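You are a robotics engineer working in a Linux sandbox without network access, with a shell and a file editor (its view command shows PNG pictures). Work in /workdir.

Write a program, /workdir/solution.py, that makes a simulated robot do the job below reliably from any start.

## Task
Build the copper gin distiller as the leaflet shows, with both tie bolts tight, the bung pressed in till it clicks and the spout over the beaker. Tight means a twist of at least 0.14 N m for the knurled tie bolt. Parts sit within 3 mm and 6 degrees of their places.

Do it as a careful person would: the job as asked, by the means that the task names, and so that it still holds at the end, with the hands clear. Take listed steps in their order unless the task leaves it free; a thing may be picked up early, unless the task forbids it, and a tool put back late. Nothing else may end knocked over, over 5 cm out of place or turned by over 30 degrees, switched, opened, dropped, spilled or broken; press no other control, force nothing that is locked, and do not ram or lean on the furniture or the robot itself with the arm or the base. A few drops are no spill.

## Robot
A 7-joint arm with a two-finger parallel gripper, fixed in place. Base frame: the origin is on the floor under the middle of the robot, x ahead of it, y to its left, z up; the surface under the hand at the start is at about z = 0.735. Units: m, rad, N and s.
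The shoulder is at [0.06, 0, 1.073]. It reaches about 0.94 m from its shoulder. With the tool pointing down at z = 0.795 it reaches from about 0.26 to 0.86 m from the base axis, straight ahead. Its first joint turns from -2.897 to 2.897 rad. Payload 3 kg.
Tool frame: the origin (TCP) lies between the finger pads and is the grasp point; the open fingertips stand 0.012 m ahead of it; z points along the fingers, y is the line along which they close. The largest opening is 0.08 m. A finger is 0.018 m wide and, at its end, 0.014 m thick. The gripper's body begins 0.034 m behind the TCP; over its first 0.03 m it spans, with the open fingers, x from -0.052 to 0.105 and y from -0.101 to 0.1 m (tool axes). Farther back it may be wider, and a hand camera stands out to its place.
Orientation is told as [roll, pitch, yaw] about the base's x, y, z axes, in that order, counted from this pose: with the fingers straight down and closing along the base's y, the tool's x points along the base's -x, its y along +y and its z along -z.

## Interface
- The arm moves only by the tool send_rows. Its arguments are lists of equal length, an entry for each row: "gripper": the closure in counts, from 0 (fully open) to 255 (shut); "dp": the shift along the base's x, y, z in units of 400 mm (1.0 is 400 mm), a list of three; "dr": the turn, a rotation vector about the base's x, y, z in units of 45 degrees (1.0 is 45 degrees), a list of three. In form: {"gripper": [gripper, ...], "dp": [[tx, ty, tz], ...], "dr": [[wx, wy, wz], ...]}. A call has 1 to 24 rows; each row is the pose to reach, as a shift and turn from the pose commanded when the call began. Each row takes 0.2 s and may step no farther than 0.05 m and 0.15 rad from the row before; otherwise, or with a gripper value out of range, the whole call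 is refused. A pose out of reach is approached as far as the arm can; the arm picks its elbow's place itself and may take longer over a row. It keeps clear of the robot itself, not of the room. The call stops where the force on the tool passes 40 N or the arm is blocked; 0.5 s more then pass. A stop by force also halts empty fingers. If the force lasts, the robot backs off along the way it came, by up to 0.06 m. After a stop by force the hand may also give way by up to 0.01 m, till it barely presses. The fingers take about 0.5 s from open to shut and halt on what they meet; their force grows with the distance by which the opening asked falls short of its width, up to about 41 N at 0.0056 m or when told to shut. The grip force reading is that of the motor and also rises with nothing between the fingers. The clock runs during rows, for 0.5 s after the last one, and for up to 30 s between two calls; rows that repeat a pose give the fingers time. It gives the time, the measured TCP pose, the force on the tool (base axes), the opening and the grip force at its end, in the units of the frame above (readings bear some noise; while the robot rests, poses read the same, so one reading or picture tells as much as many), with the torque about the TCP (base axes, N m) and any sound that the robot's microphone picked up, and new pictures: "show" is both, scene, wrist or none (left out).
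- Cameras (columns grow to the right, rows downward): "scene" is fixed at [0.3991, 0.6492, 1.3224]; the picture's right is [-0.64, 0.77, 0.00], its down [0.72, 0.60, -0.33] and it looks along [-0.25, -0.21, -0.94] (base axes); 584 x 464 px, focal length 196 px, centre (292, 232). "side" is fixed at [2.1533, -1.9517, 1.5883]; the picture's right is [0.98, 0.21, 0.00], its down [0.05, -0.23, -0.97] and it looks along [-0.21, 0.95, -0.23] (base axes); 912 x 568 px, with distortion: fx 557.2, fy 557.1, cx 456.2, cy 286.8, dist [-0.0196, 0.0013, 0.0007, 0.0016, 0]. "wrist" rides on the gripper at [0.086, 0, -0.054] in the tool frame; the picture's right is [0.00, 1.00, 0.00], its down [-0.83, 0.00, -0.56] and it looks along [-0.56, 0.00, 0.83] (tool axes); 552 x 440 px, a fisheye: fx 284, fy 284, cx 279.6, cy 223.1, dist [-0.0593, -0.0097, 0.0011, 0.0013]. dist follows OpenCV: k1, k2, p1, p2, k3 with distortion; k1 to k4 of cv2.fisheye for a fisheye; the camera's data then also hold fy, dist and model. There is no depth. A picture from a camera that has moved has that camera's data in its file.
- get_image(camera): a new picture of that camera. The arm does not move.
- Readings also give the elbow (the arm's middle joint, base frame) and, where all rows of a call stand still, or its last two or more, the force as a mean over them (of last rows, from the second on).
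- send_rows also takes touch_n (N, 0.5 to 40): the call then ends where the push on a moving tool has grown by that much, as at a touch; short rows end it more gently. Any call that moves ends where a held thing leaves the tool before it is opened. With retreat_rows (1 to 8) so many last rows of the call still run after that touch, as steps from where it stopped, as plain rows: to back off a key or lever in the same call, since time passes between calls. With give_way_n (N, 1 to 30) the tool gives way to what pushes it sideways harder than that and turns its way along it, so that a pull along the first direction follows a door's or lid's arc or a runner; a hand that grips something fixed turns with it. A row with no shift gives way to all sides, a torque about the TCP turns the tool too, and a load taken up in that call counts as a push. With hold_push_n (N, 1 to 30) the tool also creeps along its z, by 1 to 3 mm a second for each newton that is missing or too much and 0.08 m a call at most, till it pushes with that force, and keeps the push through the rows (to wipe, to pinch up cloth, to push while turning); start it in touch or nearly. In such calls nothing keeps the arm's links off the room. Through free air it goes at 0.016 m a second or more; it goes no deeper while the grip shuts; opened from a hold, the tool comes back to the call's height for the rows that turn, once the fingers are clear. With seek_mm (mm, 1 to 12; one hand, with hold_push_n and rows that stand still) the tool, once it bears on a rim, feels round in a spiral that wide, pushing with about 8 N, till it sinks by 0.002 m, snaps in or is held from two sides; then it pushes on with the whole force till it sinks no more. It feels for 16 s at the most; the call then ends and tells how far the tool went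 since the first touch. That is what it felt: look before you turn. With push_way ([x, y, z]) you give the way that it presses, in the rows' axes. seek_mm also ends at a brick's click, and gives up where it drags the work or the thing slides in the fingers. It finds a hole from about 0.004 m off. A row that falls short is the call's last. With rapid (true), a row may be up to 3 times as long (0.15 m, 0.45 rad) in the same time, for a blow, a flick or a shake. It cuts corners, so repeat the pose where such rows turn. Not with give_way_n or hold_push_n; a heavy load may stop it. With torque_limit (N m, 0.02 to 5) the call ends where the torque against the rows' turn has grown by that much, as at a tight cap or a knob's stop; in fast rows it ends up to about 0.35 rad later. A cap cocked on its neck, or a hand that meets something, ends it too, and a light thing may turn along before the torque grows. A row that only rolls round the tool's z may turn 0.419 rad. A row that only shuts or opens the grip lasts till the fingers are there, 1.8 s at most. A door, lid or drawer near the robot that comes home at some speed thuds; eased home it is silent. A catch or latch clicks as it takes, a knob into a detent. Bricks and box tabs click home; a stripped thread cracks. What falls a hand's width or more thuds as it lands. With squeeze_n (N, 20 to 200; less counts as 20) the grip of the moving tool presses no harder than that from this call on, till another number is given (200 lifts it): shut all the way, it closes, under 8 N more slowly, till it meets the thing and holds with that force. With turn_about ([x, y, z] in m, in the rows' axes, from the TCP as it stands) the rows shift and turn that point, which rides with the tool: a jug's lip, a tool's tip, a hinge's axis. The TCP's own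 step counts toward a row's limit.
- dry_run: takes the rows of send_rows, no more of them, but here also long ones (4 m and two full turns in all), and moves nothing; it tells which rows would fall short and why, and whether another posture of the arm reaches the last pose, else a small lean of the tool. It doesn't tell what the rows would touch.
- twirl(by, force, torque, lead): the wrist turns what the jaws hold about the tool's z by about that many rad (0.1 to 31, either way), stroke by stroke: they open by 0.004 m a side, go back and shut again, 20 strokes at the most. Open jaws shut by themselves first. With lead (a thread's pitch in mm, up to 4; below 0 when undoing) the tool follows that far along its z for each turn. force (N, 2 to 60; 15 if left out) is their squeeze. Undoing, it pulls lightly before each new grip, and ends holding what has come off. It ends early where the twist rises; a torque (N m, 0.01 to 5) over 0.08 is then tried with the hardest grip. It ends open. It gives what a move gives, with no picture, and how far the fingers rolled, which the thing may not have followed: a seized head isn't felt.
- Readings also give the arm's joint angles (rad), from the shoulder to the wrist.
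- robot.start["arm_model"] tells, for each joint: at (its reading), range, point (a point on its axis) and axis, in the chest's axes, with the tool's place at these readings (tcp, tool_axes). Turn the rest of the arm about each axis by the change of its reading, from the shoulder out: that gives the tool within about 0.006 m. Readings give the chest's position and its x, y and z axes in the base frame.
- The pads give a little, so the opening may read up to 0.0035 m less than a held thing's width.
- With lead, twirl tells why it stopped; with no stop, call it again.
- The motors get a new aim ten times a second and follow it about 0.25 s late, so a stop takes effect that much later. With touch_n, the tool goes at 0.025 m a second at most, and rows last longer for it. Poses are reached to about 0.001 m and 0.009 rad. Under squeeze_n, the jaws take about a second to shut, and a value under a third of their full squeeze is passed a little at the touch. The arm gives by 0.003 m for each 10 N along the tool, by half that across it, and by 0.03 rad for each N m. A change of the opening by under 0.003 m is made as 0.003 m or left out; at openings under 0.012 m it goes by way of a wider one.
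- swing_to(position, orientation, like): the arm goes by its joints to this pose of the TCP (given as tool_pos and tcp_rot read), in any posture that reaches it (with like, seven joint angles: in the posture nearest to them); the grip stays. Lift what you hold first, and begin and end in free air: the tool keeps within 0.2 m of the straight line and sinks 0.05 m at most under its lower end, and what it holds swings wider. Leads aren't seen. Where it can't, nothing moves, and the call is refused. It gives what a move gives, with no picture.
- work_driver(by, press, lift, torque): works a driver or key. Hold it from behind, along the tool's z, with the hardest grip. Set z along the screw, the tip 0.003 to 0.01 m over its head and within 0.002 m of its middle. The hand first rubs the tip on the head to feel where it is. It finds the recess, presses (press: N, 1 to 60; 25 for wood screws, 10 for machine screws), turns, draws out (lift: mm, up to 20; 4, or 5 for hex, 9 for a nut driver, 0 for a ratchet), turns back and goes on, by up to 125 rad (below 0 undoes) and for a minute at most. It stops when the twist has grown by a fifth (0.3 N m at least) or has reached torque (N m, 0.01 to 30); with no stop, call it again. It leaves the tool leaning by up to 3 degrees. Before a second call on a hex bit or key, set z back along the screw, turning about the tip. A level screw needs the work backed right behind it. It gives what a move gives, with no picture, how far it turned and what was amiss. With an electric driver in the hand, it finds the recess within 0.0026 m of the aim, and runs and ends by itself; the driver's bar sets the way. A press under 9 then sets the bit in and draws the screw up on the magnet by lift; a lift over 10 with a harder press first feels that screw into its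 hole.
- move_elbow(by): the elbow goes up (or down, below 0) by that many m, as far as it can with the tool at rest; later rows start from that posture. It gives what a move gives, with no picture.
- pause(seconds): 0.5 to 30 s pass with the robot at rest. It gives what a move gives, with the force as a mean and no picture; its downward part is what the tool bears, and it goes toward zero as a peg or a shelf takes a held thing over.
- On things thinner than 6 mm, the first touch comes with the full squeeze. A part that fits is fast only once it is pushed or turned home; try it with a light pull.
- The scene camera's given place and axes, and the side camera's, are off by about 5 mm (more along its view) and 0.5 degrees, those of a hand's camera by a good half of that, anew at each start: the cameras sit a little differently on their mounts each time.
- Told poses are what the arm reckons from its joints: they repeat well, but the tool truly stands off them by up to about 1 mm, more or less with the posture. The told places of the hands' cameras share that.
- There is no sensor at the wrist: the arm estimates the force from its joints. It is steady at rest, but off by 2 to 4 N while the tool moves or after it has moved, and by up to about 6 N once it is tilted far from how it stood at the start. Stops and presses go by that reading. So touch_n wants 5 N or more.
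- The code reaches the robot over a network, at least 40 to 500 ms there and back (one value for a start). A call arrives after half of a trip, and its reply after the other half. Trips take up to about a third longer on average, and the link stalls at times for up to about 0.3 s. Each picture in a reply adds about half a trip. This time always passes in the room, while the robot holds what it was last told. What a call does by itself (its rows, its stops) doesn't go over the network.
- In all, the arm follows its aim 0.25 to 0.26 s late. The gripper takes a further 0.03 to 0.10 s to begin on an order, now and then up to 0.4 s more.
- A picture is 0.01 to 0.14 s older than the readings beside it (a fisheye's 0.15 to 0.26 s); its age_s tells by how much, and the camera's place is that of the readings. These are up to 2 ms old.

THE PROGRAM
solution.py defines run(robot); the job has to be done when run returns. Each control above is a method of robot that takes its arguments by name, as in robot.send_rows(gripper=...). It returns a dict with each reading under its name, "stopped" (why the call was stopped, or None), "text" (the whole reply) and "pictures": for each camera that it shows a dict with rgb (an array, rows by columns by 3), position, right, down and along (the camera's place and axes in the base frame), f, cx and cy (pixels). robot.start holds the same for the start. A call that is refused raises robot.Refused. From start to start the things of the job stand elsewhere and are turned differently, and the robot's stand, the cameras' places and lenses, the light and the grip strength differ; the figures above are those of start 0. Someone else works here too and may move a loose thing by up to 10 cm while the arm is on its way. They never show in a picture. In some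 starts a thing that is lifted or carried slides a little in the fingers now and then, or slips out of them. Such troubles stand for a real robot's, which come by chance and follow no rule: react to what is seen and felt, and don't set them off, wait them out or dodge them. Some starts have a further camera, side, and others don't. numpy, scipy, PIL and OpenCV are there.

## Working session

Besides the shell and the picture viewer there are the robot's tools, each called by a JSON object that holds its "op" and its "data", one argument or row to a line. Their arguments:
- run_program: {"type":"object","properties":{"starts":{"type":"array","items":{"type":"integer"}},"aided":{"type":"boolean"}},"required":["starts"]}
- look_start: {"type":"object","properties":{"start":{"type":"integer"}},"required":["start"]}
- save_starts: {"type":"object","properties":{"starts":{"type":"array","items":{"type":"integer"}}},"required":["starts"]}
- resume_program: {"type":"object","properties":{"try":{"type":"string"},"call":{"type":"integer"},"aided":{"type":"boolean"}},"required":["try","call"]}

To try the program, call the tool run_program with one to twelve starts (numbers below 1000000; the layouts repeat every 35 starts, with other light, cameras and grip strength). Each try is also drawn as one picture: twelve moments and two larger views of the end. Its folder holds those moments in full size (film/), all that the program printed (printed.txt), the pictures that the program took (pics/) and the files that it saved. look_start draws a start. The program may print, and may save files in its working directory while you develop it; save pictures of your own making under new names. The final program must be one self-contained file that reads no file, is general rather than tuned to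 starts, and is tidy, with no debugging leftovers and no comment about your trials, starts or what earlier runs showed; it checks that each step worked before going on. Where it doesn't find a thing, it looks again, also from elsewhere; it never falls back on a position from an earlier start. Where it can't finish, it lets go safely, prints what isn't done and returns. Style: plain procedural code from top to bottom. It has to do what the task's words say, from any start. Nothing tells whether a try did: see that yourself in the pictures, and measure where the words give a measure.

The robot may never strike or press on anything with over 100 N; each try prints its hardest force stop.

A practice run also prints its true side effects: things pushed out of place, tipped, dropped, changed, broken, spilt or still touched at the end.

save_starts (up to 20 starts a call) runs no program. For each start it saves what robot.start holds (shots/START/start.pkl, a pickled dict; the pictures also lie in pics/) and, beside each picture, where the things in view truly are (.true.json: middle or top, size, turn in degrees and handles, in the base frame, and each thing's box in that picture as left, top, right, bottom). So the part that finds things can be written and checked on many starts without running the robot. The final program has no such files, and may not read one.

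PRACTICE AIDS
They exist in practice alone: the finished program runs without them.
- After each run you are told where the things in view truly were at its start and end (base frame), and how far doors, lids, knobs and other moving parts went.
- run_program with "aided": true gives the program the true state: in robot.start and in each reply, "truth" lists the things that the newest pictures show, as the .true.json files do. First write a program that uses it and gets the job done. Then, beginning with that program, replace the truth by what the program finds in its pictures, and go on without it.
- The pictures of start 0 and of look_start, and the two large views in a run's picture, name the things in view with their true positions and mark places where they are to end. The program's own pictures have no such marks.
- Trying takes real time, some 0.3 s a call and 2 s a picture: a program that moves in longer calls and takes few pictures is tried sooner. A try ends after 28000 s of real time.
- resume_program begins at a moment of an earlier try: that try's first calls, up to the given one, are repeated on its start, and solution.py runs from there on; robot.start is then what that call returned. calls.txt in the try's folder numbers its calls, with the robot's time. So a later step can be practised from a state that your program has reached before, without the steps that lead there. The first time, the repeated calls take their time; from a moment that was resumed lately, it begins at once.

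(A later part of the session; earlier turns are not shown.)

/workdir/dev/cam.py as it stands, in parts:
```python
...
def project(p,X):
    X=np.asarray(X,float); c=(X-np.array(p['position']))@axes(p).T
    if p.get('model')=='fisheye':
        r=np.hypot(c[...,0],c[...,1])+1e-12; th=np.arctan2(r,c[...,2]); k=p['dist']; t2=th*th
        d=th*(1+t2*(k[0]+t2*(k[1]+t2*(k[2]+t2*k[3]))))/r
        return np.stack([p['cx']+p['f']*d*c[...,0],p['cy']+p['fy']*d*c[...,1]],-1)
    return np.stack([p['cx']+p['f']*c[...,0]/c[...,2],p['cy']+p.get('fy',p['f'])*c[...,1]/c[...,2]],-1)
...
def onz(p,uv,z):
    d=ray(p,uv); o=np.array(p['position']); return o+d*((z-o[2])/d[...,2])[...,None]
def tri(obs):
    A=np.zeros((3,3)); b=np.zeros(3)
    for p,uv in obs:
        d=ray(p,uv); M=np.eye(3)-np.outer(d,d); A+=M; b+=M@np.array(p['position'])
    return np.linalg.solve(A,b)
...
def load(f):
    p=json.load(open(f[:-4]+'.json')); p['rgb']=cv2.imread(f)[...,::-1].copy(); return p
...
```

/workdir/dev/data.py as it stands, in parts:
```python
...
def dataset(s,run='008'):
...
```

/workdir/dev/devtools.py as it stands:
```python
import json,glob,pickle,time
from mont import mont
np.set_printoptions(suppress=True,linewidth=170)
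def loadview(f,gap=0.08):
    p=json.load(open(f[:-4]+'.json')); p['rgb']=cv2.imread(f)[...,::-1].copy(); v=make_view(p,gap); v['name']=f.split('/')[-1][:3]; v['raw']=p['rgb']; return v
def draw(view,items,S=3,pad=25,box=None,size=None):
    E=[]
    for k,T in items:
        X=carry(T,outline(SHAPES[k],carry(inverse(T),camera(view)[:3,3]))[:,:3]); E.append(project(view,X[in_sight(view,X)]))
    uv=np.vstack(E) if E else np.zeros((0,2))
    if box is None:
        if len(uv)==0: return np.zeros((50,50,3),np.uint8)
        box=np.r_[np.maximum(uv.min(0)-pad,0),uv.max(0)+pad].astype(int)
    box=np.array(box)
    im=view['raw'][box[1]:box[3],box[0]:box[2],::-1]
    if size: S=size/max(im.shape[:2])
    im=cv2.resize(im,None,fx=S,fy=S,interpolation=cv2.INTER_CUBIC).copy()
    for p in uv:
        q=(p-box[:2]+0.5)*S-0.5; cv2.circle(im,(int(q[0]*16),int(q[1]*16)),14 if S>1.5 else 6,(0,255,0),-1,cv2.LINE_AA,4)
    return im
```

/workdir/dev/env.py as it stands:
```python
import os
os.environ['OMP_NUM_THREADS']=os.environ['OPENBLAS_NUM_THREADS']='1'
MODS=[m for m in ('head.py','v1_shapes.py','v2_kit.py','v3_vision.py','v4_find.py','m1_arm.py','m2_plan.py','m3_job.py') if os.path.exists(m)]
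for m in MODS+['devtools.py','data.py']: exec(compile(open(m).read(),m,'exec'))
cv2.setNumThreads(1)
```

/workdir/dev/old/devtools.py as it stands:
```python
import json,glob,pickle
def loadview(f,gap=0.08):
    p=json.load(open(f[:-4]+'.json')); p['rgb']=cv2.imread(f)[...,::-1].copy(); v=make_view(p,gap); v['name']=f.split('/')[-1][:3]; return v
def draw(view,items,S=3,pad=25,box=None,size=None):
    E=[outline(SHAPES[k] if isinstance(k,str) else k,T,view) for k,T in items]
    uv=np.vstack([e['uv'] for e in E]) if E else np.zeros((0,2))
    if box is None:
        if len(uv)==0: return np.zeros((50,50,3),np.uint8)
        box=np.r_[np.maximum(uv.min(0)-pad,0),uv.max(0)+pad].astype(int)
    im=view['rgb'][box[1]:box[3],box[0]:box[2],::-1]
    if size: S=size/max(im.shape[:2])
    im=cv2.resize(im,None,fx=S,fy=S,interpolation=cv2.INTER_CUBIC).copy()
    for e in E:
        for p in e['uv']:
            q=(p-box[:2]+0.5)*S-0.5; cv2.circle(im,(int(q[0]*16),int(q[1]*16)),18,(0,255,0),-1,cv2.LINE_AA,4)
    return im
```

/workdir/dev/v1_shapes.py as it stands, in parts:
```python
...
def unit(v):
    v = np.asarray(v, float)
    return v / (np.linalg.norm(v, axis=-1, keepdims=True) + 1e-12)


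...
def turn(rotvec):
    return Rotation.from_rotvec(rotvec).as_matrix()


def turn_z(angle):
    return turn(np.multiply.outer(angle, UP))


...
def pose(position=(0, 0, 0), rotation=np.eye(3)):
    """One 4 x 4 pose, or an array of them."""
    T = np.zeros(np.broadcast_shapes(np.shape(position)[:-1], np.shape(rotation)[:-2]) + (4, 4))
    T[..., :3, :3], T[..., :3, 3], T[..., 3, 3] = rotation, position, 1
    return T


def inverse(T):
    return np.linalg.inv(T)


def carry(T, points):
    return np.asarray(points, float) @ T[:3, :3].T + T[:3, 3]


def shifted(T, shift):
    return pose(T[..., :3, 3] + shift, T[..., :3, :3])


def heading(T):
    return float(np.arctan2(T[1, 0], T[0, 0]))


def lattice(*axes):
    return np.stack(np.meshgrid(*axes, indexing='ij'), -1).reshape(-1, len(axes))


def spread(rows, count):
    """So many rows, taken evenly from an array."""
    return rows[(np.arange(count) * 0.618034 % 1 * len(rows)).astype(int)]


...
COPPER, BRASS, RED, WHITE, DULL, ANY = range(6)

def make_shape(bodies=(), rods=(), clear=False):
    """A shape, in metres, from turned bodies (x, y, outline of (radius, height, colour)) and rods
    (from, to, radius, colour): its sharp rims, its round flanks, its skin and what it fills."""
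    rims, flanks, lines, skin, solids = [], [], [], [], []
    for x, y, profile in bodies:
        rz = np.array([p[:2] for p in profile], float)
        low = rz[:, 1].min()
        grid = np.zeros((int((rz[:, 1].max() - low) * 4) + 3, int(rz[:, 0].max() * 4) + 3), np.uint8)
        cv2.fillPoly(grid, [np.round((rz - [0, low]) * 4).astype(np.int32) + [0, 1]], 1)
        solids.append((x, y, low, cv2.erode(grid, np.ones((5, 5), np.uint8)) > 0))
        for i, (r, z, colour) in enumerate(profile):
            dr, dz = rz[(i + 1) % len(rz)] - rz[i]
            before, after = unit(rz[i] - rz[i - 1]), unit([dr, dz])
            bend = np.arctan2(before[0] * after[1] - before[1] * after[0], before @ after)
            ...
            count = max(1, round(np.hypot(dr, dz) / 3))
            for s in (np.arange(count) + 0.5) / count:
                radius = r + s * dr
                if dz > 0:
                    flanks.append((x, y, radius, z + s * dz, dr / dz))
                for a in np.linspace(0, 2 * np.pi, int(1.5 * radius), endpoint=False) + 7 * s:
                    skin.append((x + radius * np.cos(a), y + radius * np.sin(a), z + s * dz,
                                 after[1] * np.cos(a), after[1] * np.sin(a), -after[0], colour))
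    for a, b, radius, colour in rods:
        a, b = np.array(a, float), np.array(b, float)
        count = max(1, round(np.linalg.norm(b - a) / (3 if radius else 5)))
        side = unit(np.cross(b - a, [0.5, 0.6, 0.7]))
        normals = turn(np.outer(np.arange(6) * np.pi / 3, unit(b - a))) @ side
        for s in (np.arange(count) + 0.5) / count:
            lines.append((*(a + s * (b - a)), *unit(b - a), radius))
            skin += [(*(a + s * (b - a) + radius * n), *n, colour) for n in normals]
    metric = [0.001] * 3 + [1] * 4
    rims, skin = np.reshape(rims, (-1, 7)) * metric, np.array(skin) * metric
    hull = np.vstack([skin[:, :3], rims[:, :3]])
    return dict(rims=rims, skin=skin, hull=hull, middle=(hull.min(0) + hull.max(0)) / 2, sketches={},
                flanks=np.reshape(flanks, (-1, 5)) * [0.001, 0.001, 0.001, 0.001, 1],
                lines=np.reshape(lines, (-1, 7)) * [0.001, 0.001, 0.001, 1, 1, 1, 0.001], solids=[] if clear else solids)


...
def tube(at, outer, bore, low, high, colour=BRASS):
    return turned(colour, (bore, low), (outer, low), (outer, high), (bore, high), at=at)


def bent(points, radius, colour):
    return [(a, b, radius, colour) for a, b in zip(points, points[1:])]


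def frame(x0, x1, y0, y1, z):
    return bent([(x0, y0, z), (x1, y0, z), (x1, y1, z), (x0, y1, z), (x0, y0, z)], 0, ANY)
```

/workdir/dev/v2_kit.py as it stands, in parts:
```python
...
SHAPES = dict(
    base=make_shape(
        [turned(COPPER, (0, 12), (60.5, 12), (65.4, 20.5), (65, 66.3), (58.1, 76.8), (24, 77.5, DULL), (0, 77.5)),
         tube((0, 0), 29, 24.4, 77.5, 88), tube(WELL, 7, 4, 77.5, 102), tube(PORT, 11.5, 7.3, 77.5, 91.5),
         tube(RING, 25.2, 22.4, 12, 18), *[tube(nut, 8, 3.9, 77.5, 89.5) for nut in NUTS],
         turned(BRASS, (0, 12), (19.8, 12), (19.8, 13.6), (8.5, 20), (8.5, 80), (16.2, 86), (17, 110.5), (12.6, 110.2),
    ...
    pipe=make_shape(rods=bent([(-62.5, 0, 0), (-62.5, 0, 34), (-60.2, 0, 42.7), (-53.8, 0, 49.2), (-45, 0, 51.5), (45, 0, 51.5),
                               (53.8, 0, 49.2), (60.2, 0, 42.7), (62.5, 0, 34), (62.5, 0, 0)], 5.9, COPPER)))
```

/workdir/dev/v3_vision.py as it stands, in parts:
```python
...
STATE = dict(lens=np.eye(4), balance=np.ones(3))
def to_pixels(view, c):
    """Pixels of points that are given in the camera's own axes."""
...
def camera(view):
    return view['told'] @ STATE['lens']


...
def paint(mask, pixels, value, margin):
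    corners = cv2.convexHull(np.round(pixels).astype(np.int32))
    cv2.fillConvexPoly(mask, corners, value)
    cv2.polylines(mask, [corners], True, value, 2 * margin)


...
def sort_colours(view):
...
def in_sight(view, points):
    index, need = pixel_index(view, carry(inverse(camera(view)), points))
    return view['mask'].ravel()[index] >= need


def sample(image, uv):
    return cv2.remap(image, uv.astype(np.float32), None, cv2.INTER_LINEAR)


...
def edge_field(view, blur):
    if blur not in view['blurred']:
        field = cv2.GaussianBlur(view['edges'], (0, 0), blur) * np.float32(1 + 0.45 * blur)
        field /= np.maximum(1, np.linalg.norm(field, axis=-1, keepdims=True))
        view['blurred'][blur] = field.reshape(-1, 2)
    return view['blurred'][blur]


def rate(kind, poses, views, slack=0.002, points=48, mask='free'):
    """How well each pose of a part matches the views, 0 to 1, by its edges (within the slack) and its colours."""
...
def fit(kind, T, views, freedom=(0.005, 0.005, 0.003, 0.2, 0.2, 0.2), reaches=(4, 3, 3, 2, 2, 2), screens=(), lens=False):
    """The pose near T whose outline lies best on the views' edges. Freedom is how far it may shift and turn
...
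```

View /workdir/dev/m1.png

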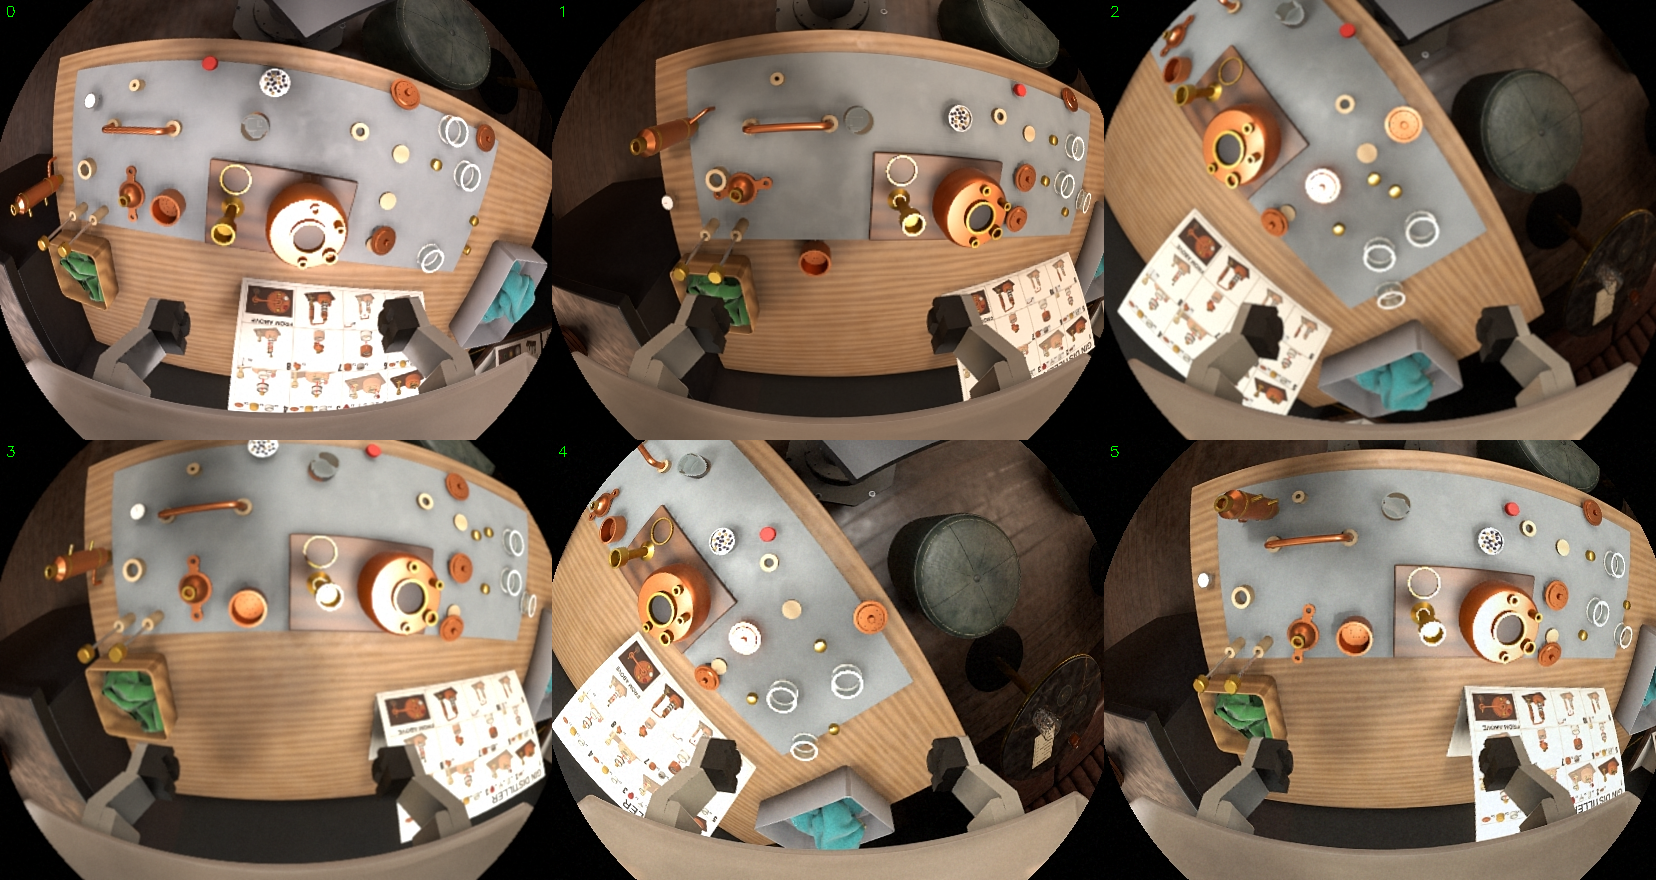

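```bash
cd /workdir/dev; cat > tmp.py <<'E'
exec(open('env.py').read())
import cam
from scipy.optimize import minimize
cal=pickle.load(open('cal.pkl','rb'))
V=[]
for s in (0,2,3,4,7,9):
    STATE['lens']=cal[s][0]; d=dataset(s)
    for v in d['survey']+d['over']+d['calib']: v['told']=inverse(cal[s][1])@v['told']@cal[s][0]; v['s']=s; V.append(v)
STATE['lens']=np.eye(4)
def sc(P,Tn,views,blur):
    tot=0;n=0
    for v in views:
        k=in_sight(v,P)
        if not k.any(): continue
        uv=project(v,P[k]); t=unit(project(v,P[k]+1e-4*Tn[k])-uv); f=sample(edge_field(v,blur).reshape(440,552,2),uv[None])[0]
        tot+=(f[:,0]*(t[:,1]**2-t[:,0]**2)-2*f[:,1]*t[:,0]*t[:,1]).sum(); n+=k.sum()
    return tot/(n+1)
def line(A,B): return (np.linspace(A,B,30))/1000,np.tile(unit(np.subtract(B,A)),(30,1))
def scan(f,r0,vs):
    S=np.array([sc(*f(u),vs,0.67) for u in r0]); out=[]
    for _ in range(3):
        i=S.argmax(); out.append((float(r0[i]),round(float(S[i]),2))); S[max(0,i-3):i+4]=-1
    return out
vs=[v for v in V if v['s'] in (0,3,4,7)]
R=[v for v in vs if v['told'][0,3]>0.0]; L=[v for v in vs if v['told'][0,3]<0.0]
print('box back',scan(lambda y:line((420,y,67),(540,y,67)),np.arange(230,330,2),R))
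print('box right',scan(lambda x:line((x,140,67),(x,250,67)),np.arange(520,600,2),R))
print('bin back',scan(lambda y:line((-520,y,91),(-680,y,91)),np.arange(200,400,2),L))
print('bin left',scan(lambda x:line((x,10,91),(x,250,91)),np.arange(-780,-600,2),L))
def rayof(v,uv):
    p=dict(v,position=v['told'][:3,3],right=v['told'][:3,0],down=v['told'][:3,1],along=v['told'][:3,2],model='fisheye'); return p,uv
M=[v for v in V if v['s'] in (0,3,4,9) and int(v['name'])<9 and in_sight(v,np.array([[-0.2,0.25,0.05]]))[0]]
for a,b,pts in ((2,3,[((1195-1104,209),(375,693-440)),((1331-1104,329),(517,670-440)),((1120-1104,312),(402,841-440))]),(4,5,[((640-552,633-440),(1465-1104,687-440)),((756-552,763-440),(1604-1104,688-440))])):
    for p,q in pts: print((1000*cam.tri([rayof(M[a],p),rayof(M[b],q)])).round(0))
print((1000*cam.onz(*rayof(M[2],(1273-1104,414)),0.24)).round())
E
time python tmp.py
```

```text
box back [(272.0, 0.77), (264.0, 0.71), (280.0, 0.6)]
box right [(560.0, 0.95), (552.0, 0.19), (568.0, 0.18)]
bin back [(284.0, 0.67), (384.0, 0.52), (392.0, 0.49)]
bin left [(-730.0, 0.8), (-738.0, 0.54), (-722.0, 0.51)]
[ -6. 217.  -9.]
[-405.  153.   19.]
[-26. 367. 251.]
[ 24. 157. -15.]
[-379.  163.    2.]
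[-385.  261.  240.]
real	0m7.864s
user	0m6.930s
sys	0m0.762s
```

```bash
cd /workdir/dev; python - <<'E'
s=open('v1_shapes.py').read()
s=s.replace('''def make_shape(bodies=(), rods=(), clear=False):
    """A shape, in metres, from turned bodies (x, y, outline of (radius, height, colour)) and rods
    (from, to, radius, colour): its sharp rims, its round flanks, its skin and what it fills."""
    rims, flanks, lines, skin, solids = [], [], [], [], []
    for x, y, profile in bodies:
''','''def make_shape(bodies=(), rods=(), sheets=(), clear=False):
    """A shape, in metres, from turned bodies (x, y, profile of (radius, height, colour)), rods (from, to, radius,
    colour) and sheets (corner, two sides, colour): its sharp rims, its round flanks, its skin and what it fills."""
    rims, flanks, lines, skin, solids, starts = [], [], [], [], [], []
    for x, y, profile in bodies:
        starts.append(len(skin))
''')
s=s.replace('''    for a, b, radius, colour in rods:
        a, b''','''    for a, b, radius, colour in rods:
        starts.append(len(skin))
        a, b''')
s=s.replace('''            skin += [(*(a + s * (b - a) + radius * n), *n, colour) for n in normals]
''','''            skin += [(*(a + s * (b - a) + radius * n), *n, colour) for n in normals[:6 if radius else 1]]
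    for corner, u, v, colour in sheets:
        starts.append(len(skin))
        shares = lattice(*[np.linspace(0, 1, int(np.linalg.norm(side) / 12) + 2) for side in (u, v)])
        skin += [(*p, *unit(np.cross(u, v)), colour) for p in corner + shares @ [u, v]]
''')
s=s.replace("sketches={},\n","sketches={},\n                pieces=[spread(piece, 150) for piece in np.split(skin[:, :3], starts[1:])],\n")
s+='''def crate(width, depth, height, colour):
    x, y = width / 2, depth / 2
    walls = [((-x, -y, 0), (width, 0, 0)), ((x, -y, 0), (0, depth, 0)), ((-x, y, 0), (0, -depth, 0))]
    return make_shape(rods=frame(-x, x, -y, y, height), sheets=[(*wall, (0, 0, height), colour) for wall in walls]
                      + [((-x, -y, height), (width, 0, 0), (0, depth, 0), ANY)])


'''
open('v1_shapes.py','w').write(s)
s=open('v2_kit.py').read()
s=s.replace("5.9, COPPER)))","""5.9, COPPER)),
    holders=make_shape([tube((-60, -165), 15, 7, 0, 13.5, ANY), tube((320, -200), 10.5, 4, 0, 25, ANY),
                        tube((435, -40), 20, 12.5, 0, 21, ANY), *[tube((x, -125), 14, 7, 0, 14, ANY) for x in (242.5, 367.5)],
                        *[tube((x, 50), 11, 4, 0, 50, ANY) for x in (400, 460)]]),
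    leaflet=make_shape(rods=bent([(-205, 0, 0), (205, 0, 0), (205, 148, 256), (-205, 148, 256), (-205, 0, 0)], 0, ANY),
                       sheets=[((-205, 0, 0), (410, 0, 0), (0, 148, 256), WHITE)]),
    bin=crate(228, 300, 100, DULL),
    box=crate(157, 149, 76, ANY))
MAT, MAT_HEIGHT = (-0.388, 0.488, -0.245, 0.082), 0.009
PADS, PAD_RADIUS, PAD_HEIGHT = [(-0.145, 0.035), (-0.145, -0.055), (-0.145, -0.145)], 0.016, 0.007
ROUND = ('plate', 'cap', 'glass', 'chamber', 'basket', 'thermometer', 'beaker', 'bung', 'bolt')""")
open('v2_kit.py','w').write(s)
E
cat > v4_find.py <<'E'

# ---------------------------------------------------------------- finding things

THINGS = []


def ground(points):
    """The height of the table, the mat or its pads under points."""
    x, y, _ = np.moveaxis(carry(inverse(STATE['base']), points), -1, 0)
    level = np.where((x > MAT[0]) & (x < MAT[1]) & (y > MAT[2]) & (y < MAT[3]), 0.0, -MAT_HEIGHT)
    for px, py in PADS:
        level[np.hypot(x - px, y - py) < PAD_RADIUS] = PAD_HEIGHT
    return STATE['base'][2, 3] + level


def resting(kind, spots, rotations):
    """Poses of a part in each rotation, with its middle over each spot and its lowest point as high as the spot."""
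    shape = SHAPES[kind]
    shifts = -rotations @ shape['middle']
    shifts[:, 2] = -(rotations[:, 2] @ shape['hull'].T).min(1)
    return pose(spots[:, None] + shifts, rotations).reshape(-1, 4, 4)


def middle(kind, T):
    return T[..., :3, :3] @ SHAPES[kind]['middle'] + T[..., :3, 3]


def peaks(kind, poses, scores, count, apart=0.015):
    """The best few poses that lie apart from each other."""
    places, scores, best = middle(kind, poses)[:, :2], scores.copy(), []
    while len(best) < count and scores.max() > 0.01:
        best.append(poses[scores.argmax()])
        scores[np.linalg.norm(places - places[scores.argmax()], axis=1) < apart] = 0
    return best


def judge(kind, T, views, mask='free'):
    return float(rate(kind, T[None], views, 0.0005, 232, mask)[0])


def cover(view, things):
    """Leave out of a search what the view shows of known things."""
    view['free'] = view['mask'].copy()
    for thing in things:
        for piece in SHAPES[thing['kind']]['pieces']:
            c = carry(inverse(camera(view)) @ thing['T'], piece)
            c = c[c[:, 2] > 0.3 * np.linalg.norm(c, axis=1)]
            if len(c):
                paint(view['free'], to_pixels(view, c), 0, 2)


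def find_base(views, level):
    """The still's base, from pictures taken high over the table, and how well it matches."""
    spots = lattice(np.arange(-0.3, 0.95, 0.008), np.arange(-0.9, 0.9, 0.008), [level])
    spots = spots[np.abs(np.hypot(spots[:, 0], spots[:, 1]) - 0.6) < 0.32]
    found = []
    for T in peaks('base', pose(spots), rate('base', pose(spots), views, 0.005), 4, 0.05):
        near = T[:3, 3] + lattice(*[np.arange(-0.012, 0.013, 0.004)] * 2, [0])
        poses = pose(near[:, None], turn_z(np.radians(np.arange(0, 360, 5)))).reshape(-1, 4, 4)
        T = fit('base', poses[rate('base', poses, views, 0.003, 120).argmax()], views, (0.01, 0.01, 0.005, 0, 0, 0.1))
        found.append((judge('base', T, views), T))
    return max(found, key=lambda entry: entry[0], default=(0, None))


def calibrate(T, views):
    """Fit the base and the camera's true seat on the hand to close pictures from all round."""
    rows, offsets = [np.diag([0.02] * 3 + [0.1] * 3)], [np.zeros(6)]
    for view in views:
        steps = lattice(*[np.arange(-0.012, 0.0121, 0.0015)] * 2, [-0.006, 0, 0.006]) @ camera(view)[:3, :3].T
        seen = shifted(T, steps)[rate('base', shifted(T, steps), [view], 0.001, 200).argmax()]
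        seen = fit('base', seen, [view], (0.005, 0.005, 0.005, 0, 0, 0.05))
        rows.append(np.hstack([np.eye(3), -camera(view)[:3, :3]]))
        offsets.append(seen[:3, 3] - T[:3, 3])
    change = np.linalg.lstsq(np.vstack(rows), np.concatenate(offsets), rcond=None)[0]
    STATE['lens'] = STATE['lens'] @ pose(change[3:])
    return fit('base', shifted(T, change[:3]), views, (0.01, 0.01, 0.01, 0, 0, 0.05), (4, 4, 3, 3, 2, 2, 2, 2), lens=True)


def balance_white(views):
    spots = carry(STATE['base'], lattice(np.linspace(*MAT[:2], 40), np.linspace(MAT[2], -0.09, 10), [0]))
    grey = np.median(np.vstack([sample(view['rgb'], project(view, spots)[None])[0][in_sight(view, spots)] for view in views]), 0)
    STATE['balance'] = grey.mean() / grey
    for view in views:
        sort_colours(view)


def find_scenery(kind, views, angles):
    """Something large that stands on the table round the mat, or None."""
    B = STATE['base']
    spots = lattice(np.arange(-0.75, 0.7, 0.01), np.arange(-0.3, 0.45, 0.01), [-MAT_HEIGHT])
    spots = spots[(spots[:, 0] < MAT[0]) | (spots[:, 0] > MAT[1]) | (spots[:, 1] > MAT[3])]
    poses = B @ pose(spots[:, None], turn_z(np.array(angles))).reshape(-1, 4, 4)
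    found = [fit(kind, T, views, (0.01, 0.01, 0, 0, 0, 0.1), (8, 6, 4, 3, 2))
             for T in peaks(kind, poses, rate(kind, poses, views, 0.006), 4)]
    return max([(judge(kind, T, views), T) for T in found], key=lambda entry: entry[0], default=(0, None))


def tilts(*angles):
    """No tilt, and tilts by each angle (degrees) toward all sides."""
    ways = [turn_z(np.arange(count) * 2 * np.pi / count)[:, :, 0] for count in [max(6, angle // 2) for angle in angles]]
    return turn(np.vstack([np.zeros(3)] + [np.radians(angle) * way for angle, way in zip(angles, ways)]))


def freedom_of(kind, T, shift=0.005, tilt=0.15):
    """The moves that a fit may make: round parts are not turned about their own axis."""
    moves = np.zeros((6, 6))
    moves[:3, :3], moves[3:, 3:] = shift * np.eye(3), tilt * T[:3, :3] * [1, 1, kind not in ROUND]
    return moves


def home_in(kind, T, views, span=0.008):
    """The best match of a part near a rough pose, and its score."""
    centre = middle(kind, T)
    views = sorted([view for view in views if in_sight(view, np.array([centre, T[:3, 3]])).any()],
                   key=lambda view: np.linalg.norm(camera(view)[:3, 3] - centre))[:5]
    steps = np.arange(-span, span + 1e-6, 0.002)
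    if kind not in ROUND:
        spins = T[:3, :3] @ turn_z(np.radians(np.arange(0, 360, 8)))
        axis = pose(T[:3, 3] + lattice(steps[::2], steps[::2], [0])[:, None], spins).reshape(-1, 4, 4)
        T = axis[rate(kind, axis, views, 0.002, 160).argmax()]
        centre = middle(kind, T)
    spots = lattice(centre[0] + steps[::2], centre[1] + steps[::2], STATE['base'][2, 3] + np.array([-MAT_HEIGHT, 0, PAD_HEIGHT]))
    poses = resting(kind, spots, tilts(*(2, 4) if np.ptp(SHAPES[kind]['hull'][:, 2]) > 0.1 else (12, 24)) @ T[:3, :3])
    scores = rate(kind, poses, views)
    poses = shifted(poses[np.argsort(-scores)[:12], None], lattice(*[[-0.0015, 0, 0.0015]] * 3)).reshape(-1, 4, 4)
    T = poses[rate(kind, poses, views, 0.001, 120).argmax()]
    T = fit(kind, T, views, freedom_of(kind, T), (3, 2, 2, 2))
    return judge(kind, T, views), T


def search(kind, views, rotations, count):
    """The likeliest places of a part anywhere on the table, best first, as (score, pose)."""
    step = 0.003 if np.ptp(SHAPES[kind]['hull'][:, 0]) < 0.035 else 0.005
    spots = carry(STATE['base'], lattice(np.arange(-0.49, 0.57, step), np.arange(-0.285, 0.2, step), [0]))
    spots[:, 2] = ground(spots)
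    poses = resting(kind, spots, rotations)
    rough = peaks(kind, poses, rate(kind, poses, views, 0.0025, 36), count)
    return sorted([home_in(kind, T, views) for T in rough], key=lambda entry: -entry[0])

E
cat > t_base.py <<'E'
exec(open('env.py').read())
import sys
cal=pickle.load(open('cal.pkl','rb')); out={}
for s in map(int,sys.argv[1:]):
    STATE.update(lens=np.eye(4),balance=np.ones(3)); d=dataset(s); t0=time.time()
    sc,T=find_base(d['over'],0.744); E=inverse(d['B'])@T; t1=time.time()
    T=calibrate(T,d['calib']); E2=inverse(d['B'])@T; STATE['base']=T; t2=time.time()
    print(s,round(sc,2),(E[:3,3]*1000).round(1),round(np.degrees(heading(E)),1),'| cal',(E2[:3,3]*1000).round(1),round(np.degrees(heading(E2)),2),'lens',(STATE['lens'][:3,3]*1000).round(1),(cal[s][0][:3,3]*1000).round(1),[round(judge('base',T,[v]),2) for v in d['calib']],round(t1-t0,1),round(t2-t1,1))
    V=d['over']+d['calib']+d['survey']; balance_white(V); r={}
    for k,an in (('leaflet',np.radians(np.arange(-30,31,5))),('bin',[0]),('box',[0])):
        t0=time.time(); sc,L=find_scenery(k,d['over']+d['survey'],an); E=inverse(T)@L; r[k]=L; print('     ',k,round(sc,2),(E[:3,3]*1000).round(),round(np.degrees(heading(E)),1),round(time.time()-t0,1),end='')
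    print(); pickle.dump((STATE['lens'],T,r),open(f'cal_{s}.pkl','wb'))
E
(python t_base.py 0 1 2 3 4 5 > a.txt 2>&1 & python t_base.py 6 7 8 9 10 11 > b.txt 2>&1; wait); cat a.txt b.txt
```

```text
0 0.33 [ 1.1  1.1 -3.6] 0.5 | cal [ 0.3 -1.  -1.4] 0.17 lens [-2.2 -1.8 -3.4] [-2.5 -1.8 -2.9] [0.48, 0.4, 0.46, 0.5, 0.58] 3.5 1.1
      leaflet 0.27 [-120.  156.   -9.] 1.1 3.3      bin 0.33 [-615.  135.   -9.] 0.3 0.8      box 0.51 [481. 198.  -9.] -0.4 0.6
1 0.27 [ 4.5 -3.7 -2.4] -0.4 | cal [ 0.5  0.3 -0.3] -0.02 lens [ 1.7  2.  -4. ] [ 1.5  2.1 -4.5] [0.4, 0.39, 0.46, 0.5, 0.59] 1.3 1.0
      leaflet 0.29 [-203.  146.   -9.] 10.4 3.0      bin 0.32 [-616.  135.   -9.] -0.1 0.6      box 0.37 [482. 200.  -9.] -0.0 0.5
2 0.33 [ 2.6 -1.1 -0.9] 0.6 | cal [ 0.7 -0.1 -0.4] -0.27 lens [-0.1 -0.4 -1.1] [-0.5 -0.4 -0.7] [0.46, 0.44, 0.51, 0.53, 0.54] 1.3 1.0
      leaflet 0.22 [-211.  154.   -9.] -6.3 3.2      bin 0.33 [-615.  133.   -9.] 0.4 0.6      box 0.52 [482. 202.  -9.] 0.2 0.6
3 0.32 [ 1.5 -2.2  0.5] -0.1 | cal [ 0.4 -0.2 -0.6] 0.07 lens [1.2 1.1 1.7] [1.3 1.3 1.9] [0.49, 0.51, 0.47, 0.49, 0.53] 1.3 1.0
      leaflet 0.3 [-222.  191.   -9.] 12.7 3.0      bin 0.32 [-617.  135.   -9.] 0.2 0.6      box 0.55 [481. 200.  -9.] -0.2 0.5
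4 0.38 [ 0.6  3.5 -1.2] -0.1 | cal [-0.1  0.2 -0.4] -0.22 lens [ 1.4 -3.3  0.2] [ 1.3 -3.   0.2] [0.45, 0.5, 0.51, 0.47, 0.51] 1.3 1.0
      leaflet 0.35 [-220.  192.   -9.] 6.9 3.2      bin 0.35 [-617.  135.   -9.] 0.0 0.6      box 0.57 [482. 202.  -9.] 0.0 0.6
5 0.3 [-1.9  2.1 -1.6] 0.3 | cal [ 0.5 -0.4 -0.2] -0.16 lens [-0.8  0.4 -2.7] [-0.6  0.8 -2.7] [0.51, 0.43, 0.53, 0.56] 1.2 0.7
      leaflet 0.25 [-154.  197.   -9.] 8.1 2.9      bin 0.22 [167. 368.  -9.] -0.0 0.6      box 0.46 [480. 201.  -9.] 0.1 0.5
6 0.29 [-0.6  0.1 -0.6] -0.1 | cal [ 0.6 -1.3 -0.9] -0.06 lens [-0.6 -1.7  1.5] [-0.6 -2.3  2. ] [0.47, 0.4, 0.46, 0.49, 0.55] 3.6 1.1
      leaflet 0.28 [-214.  207.   -9.] -3.5 3.5      bin 0.34 [-615.  135.   -9.] 0.0 0.9      box 0.5 [481. 196.  -9.] -0.1 0.7
7 0.33 [ 0.6 -5.5  3.3] 0.2 | cal [-0.  -0.4  0.2] -0.3 lens [-0.2  0.1  5.2] [-0.2  0.   5.1] [0.48, 0.44, 0.48, 0.49, 0.51] 1.4 1.0
      leaflet 0.24 [-261.  135.   -9.] 1.2 3.0      bin 0.31 [-615.  133.   -9.] 0.1 0.6      box 0.49 [482. 202.  -9.] 0.1 0.5
8 0.42 [-1.8  2.9 -4.9] 0.1 | cal [ 0.1 -0.  -1.3] -0.17 lens [-1.3 -0.8 -4.7] [-1.7 -0.6 -4.4] [0.51, 0.51, 0.54, 0.46, 0.51] 1.4 1.0
      leaflet 0.24 [-186.  193.   -9.] -4.2 3.3      bin 0.34 [-615.  134.   -9.] 0.4 0.7      box 0.52 [481. 201.  -9.] -0.0 0.6
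9 0.31 [ 1.   2.3 -4.4] 0.1 | cal [-0.5  0.4 -0.3] -0.38 lens [-1.9 -1.7 -4.8] [-2.4 -1.6 -3.7] [0.49, 0.44, 0.53, 0.45, 0.54] 1.4 1.0
      leaflet 0.35 [-185.  163.   -9.] -2.4 3.1      bin 0.15 [-257.  199.   -9.] -0.6 0.7      box 0.53 [482. 203.  -9.] 0.2 0.6
10 0.33 [ 2.   0.5 -0.7] -0.0 | cal [-0.3  0.6 -1.3] -0.39 lens [ 1.8 -2.   1. ] [ 1.2 -1.5  0.5] [0.47, 0.42, 0.47, 0.51] 1.5 0.8
      leaflet 0.27 [-166.  130.   -9.] 4.7 3.1      bin 0.13 [259. 379.  -9.] -0.9 0.6      box 0.52 [483. 202.  -9.] -0.1 0.5
11 0.24 [ 5.2 -0.9  2. ] -0.3 | cal [-0.7  0.5 -1. ] 0.45 lens [ 6.4 -1.3  4.9] [ 3.1 -0.1  2.8] [0.42, 0.38, 0.44, 0.51, 0.55] 1.2 1.0
      leaflet 0.28 [-195.  203.   -9.] 6.1 2.7      bin 0.31 [-618.  140.   -9.] -0.5 0.5      box 0.4 [482. 196.  -9.] -0.4 0.5
```

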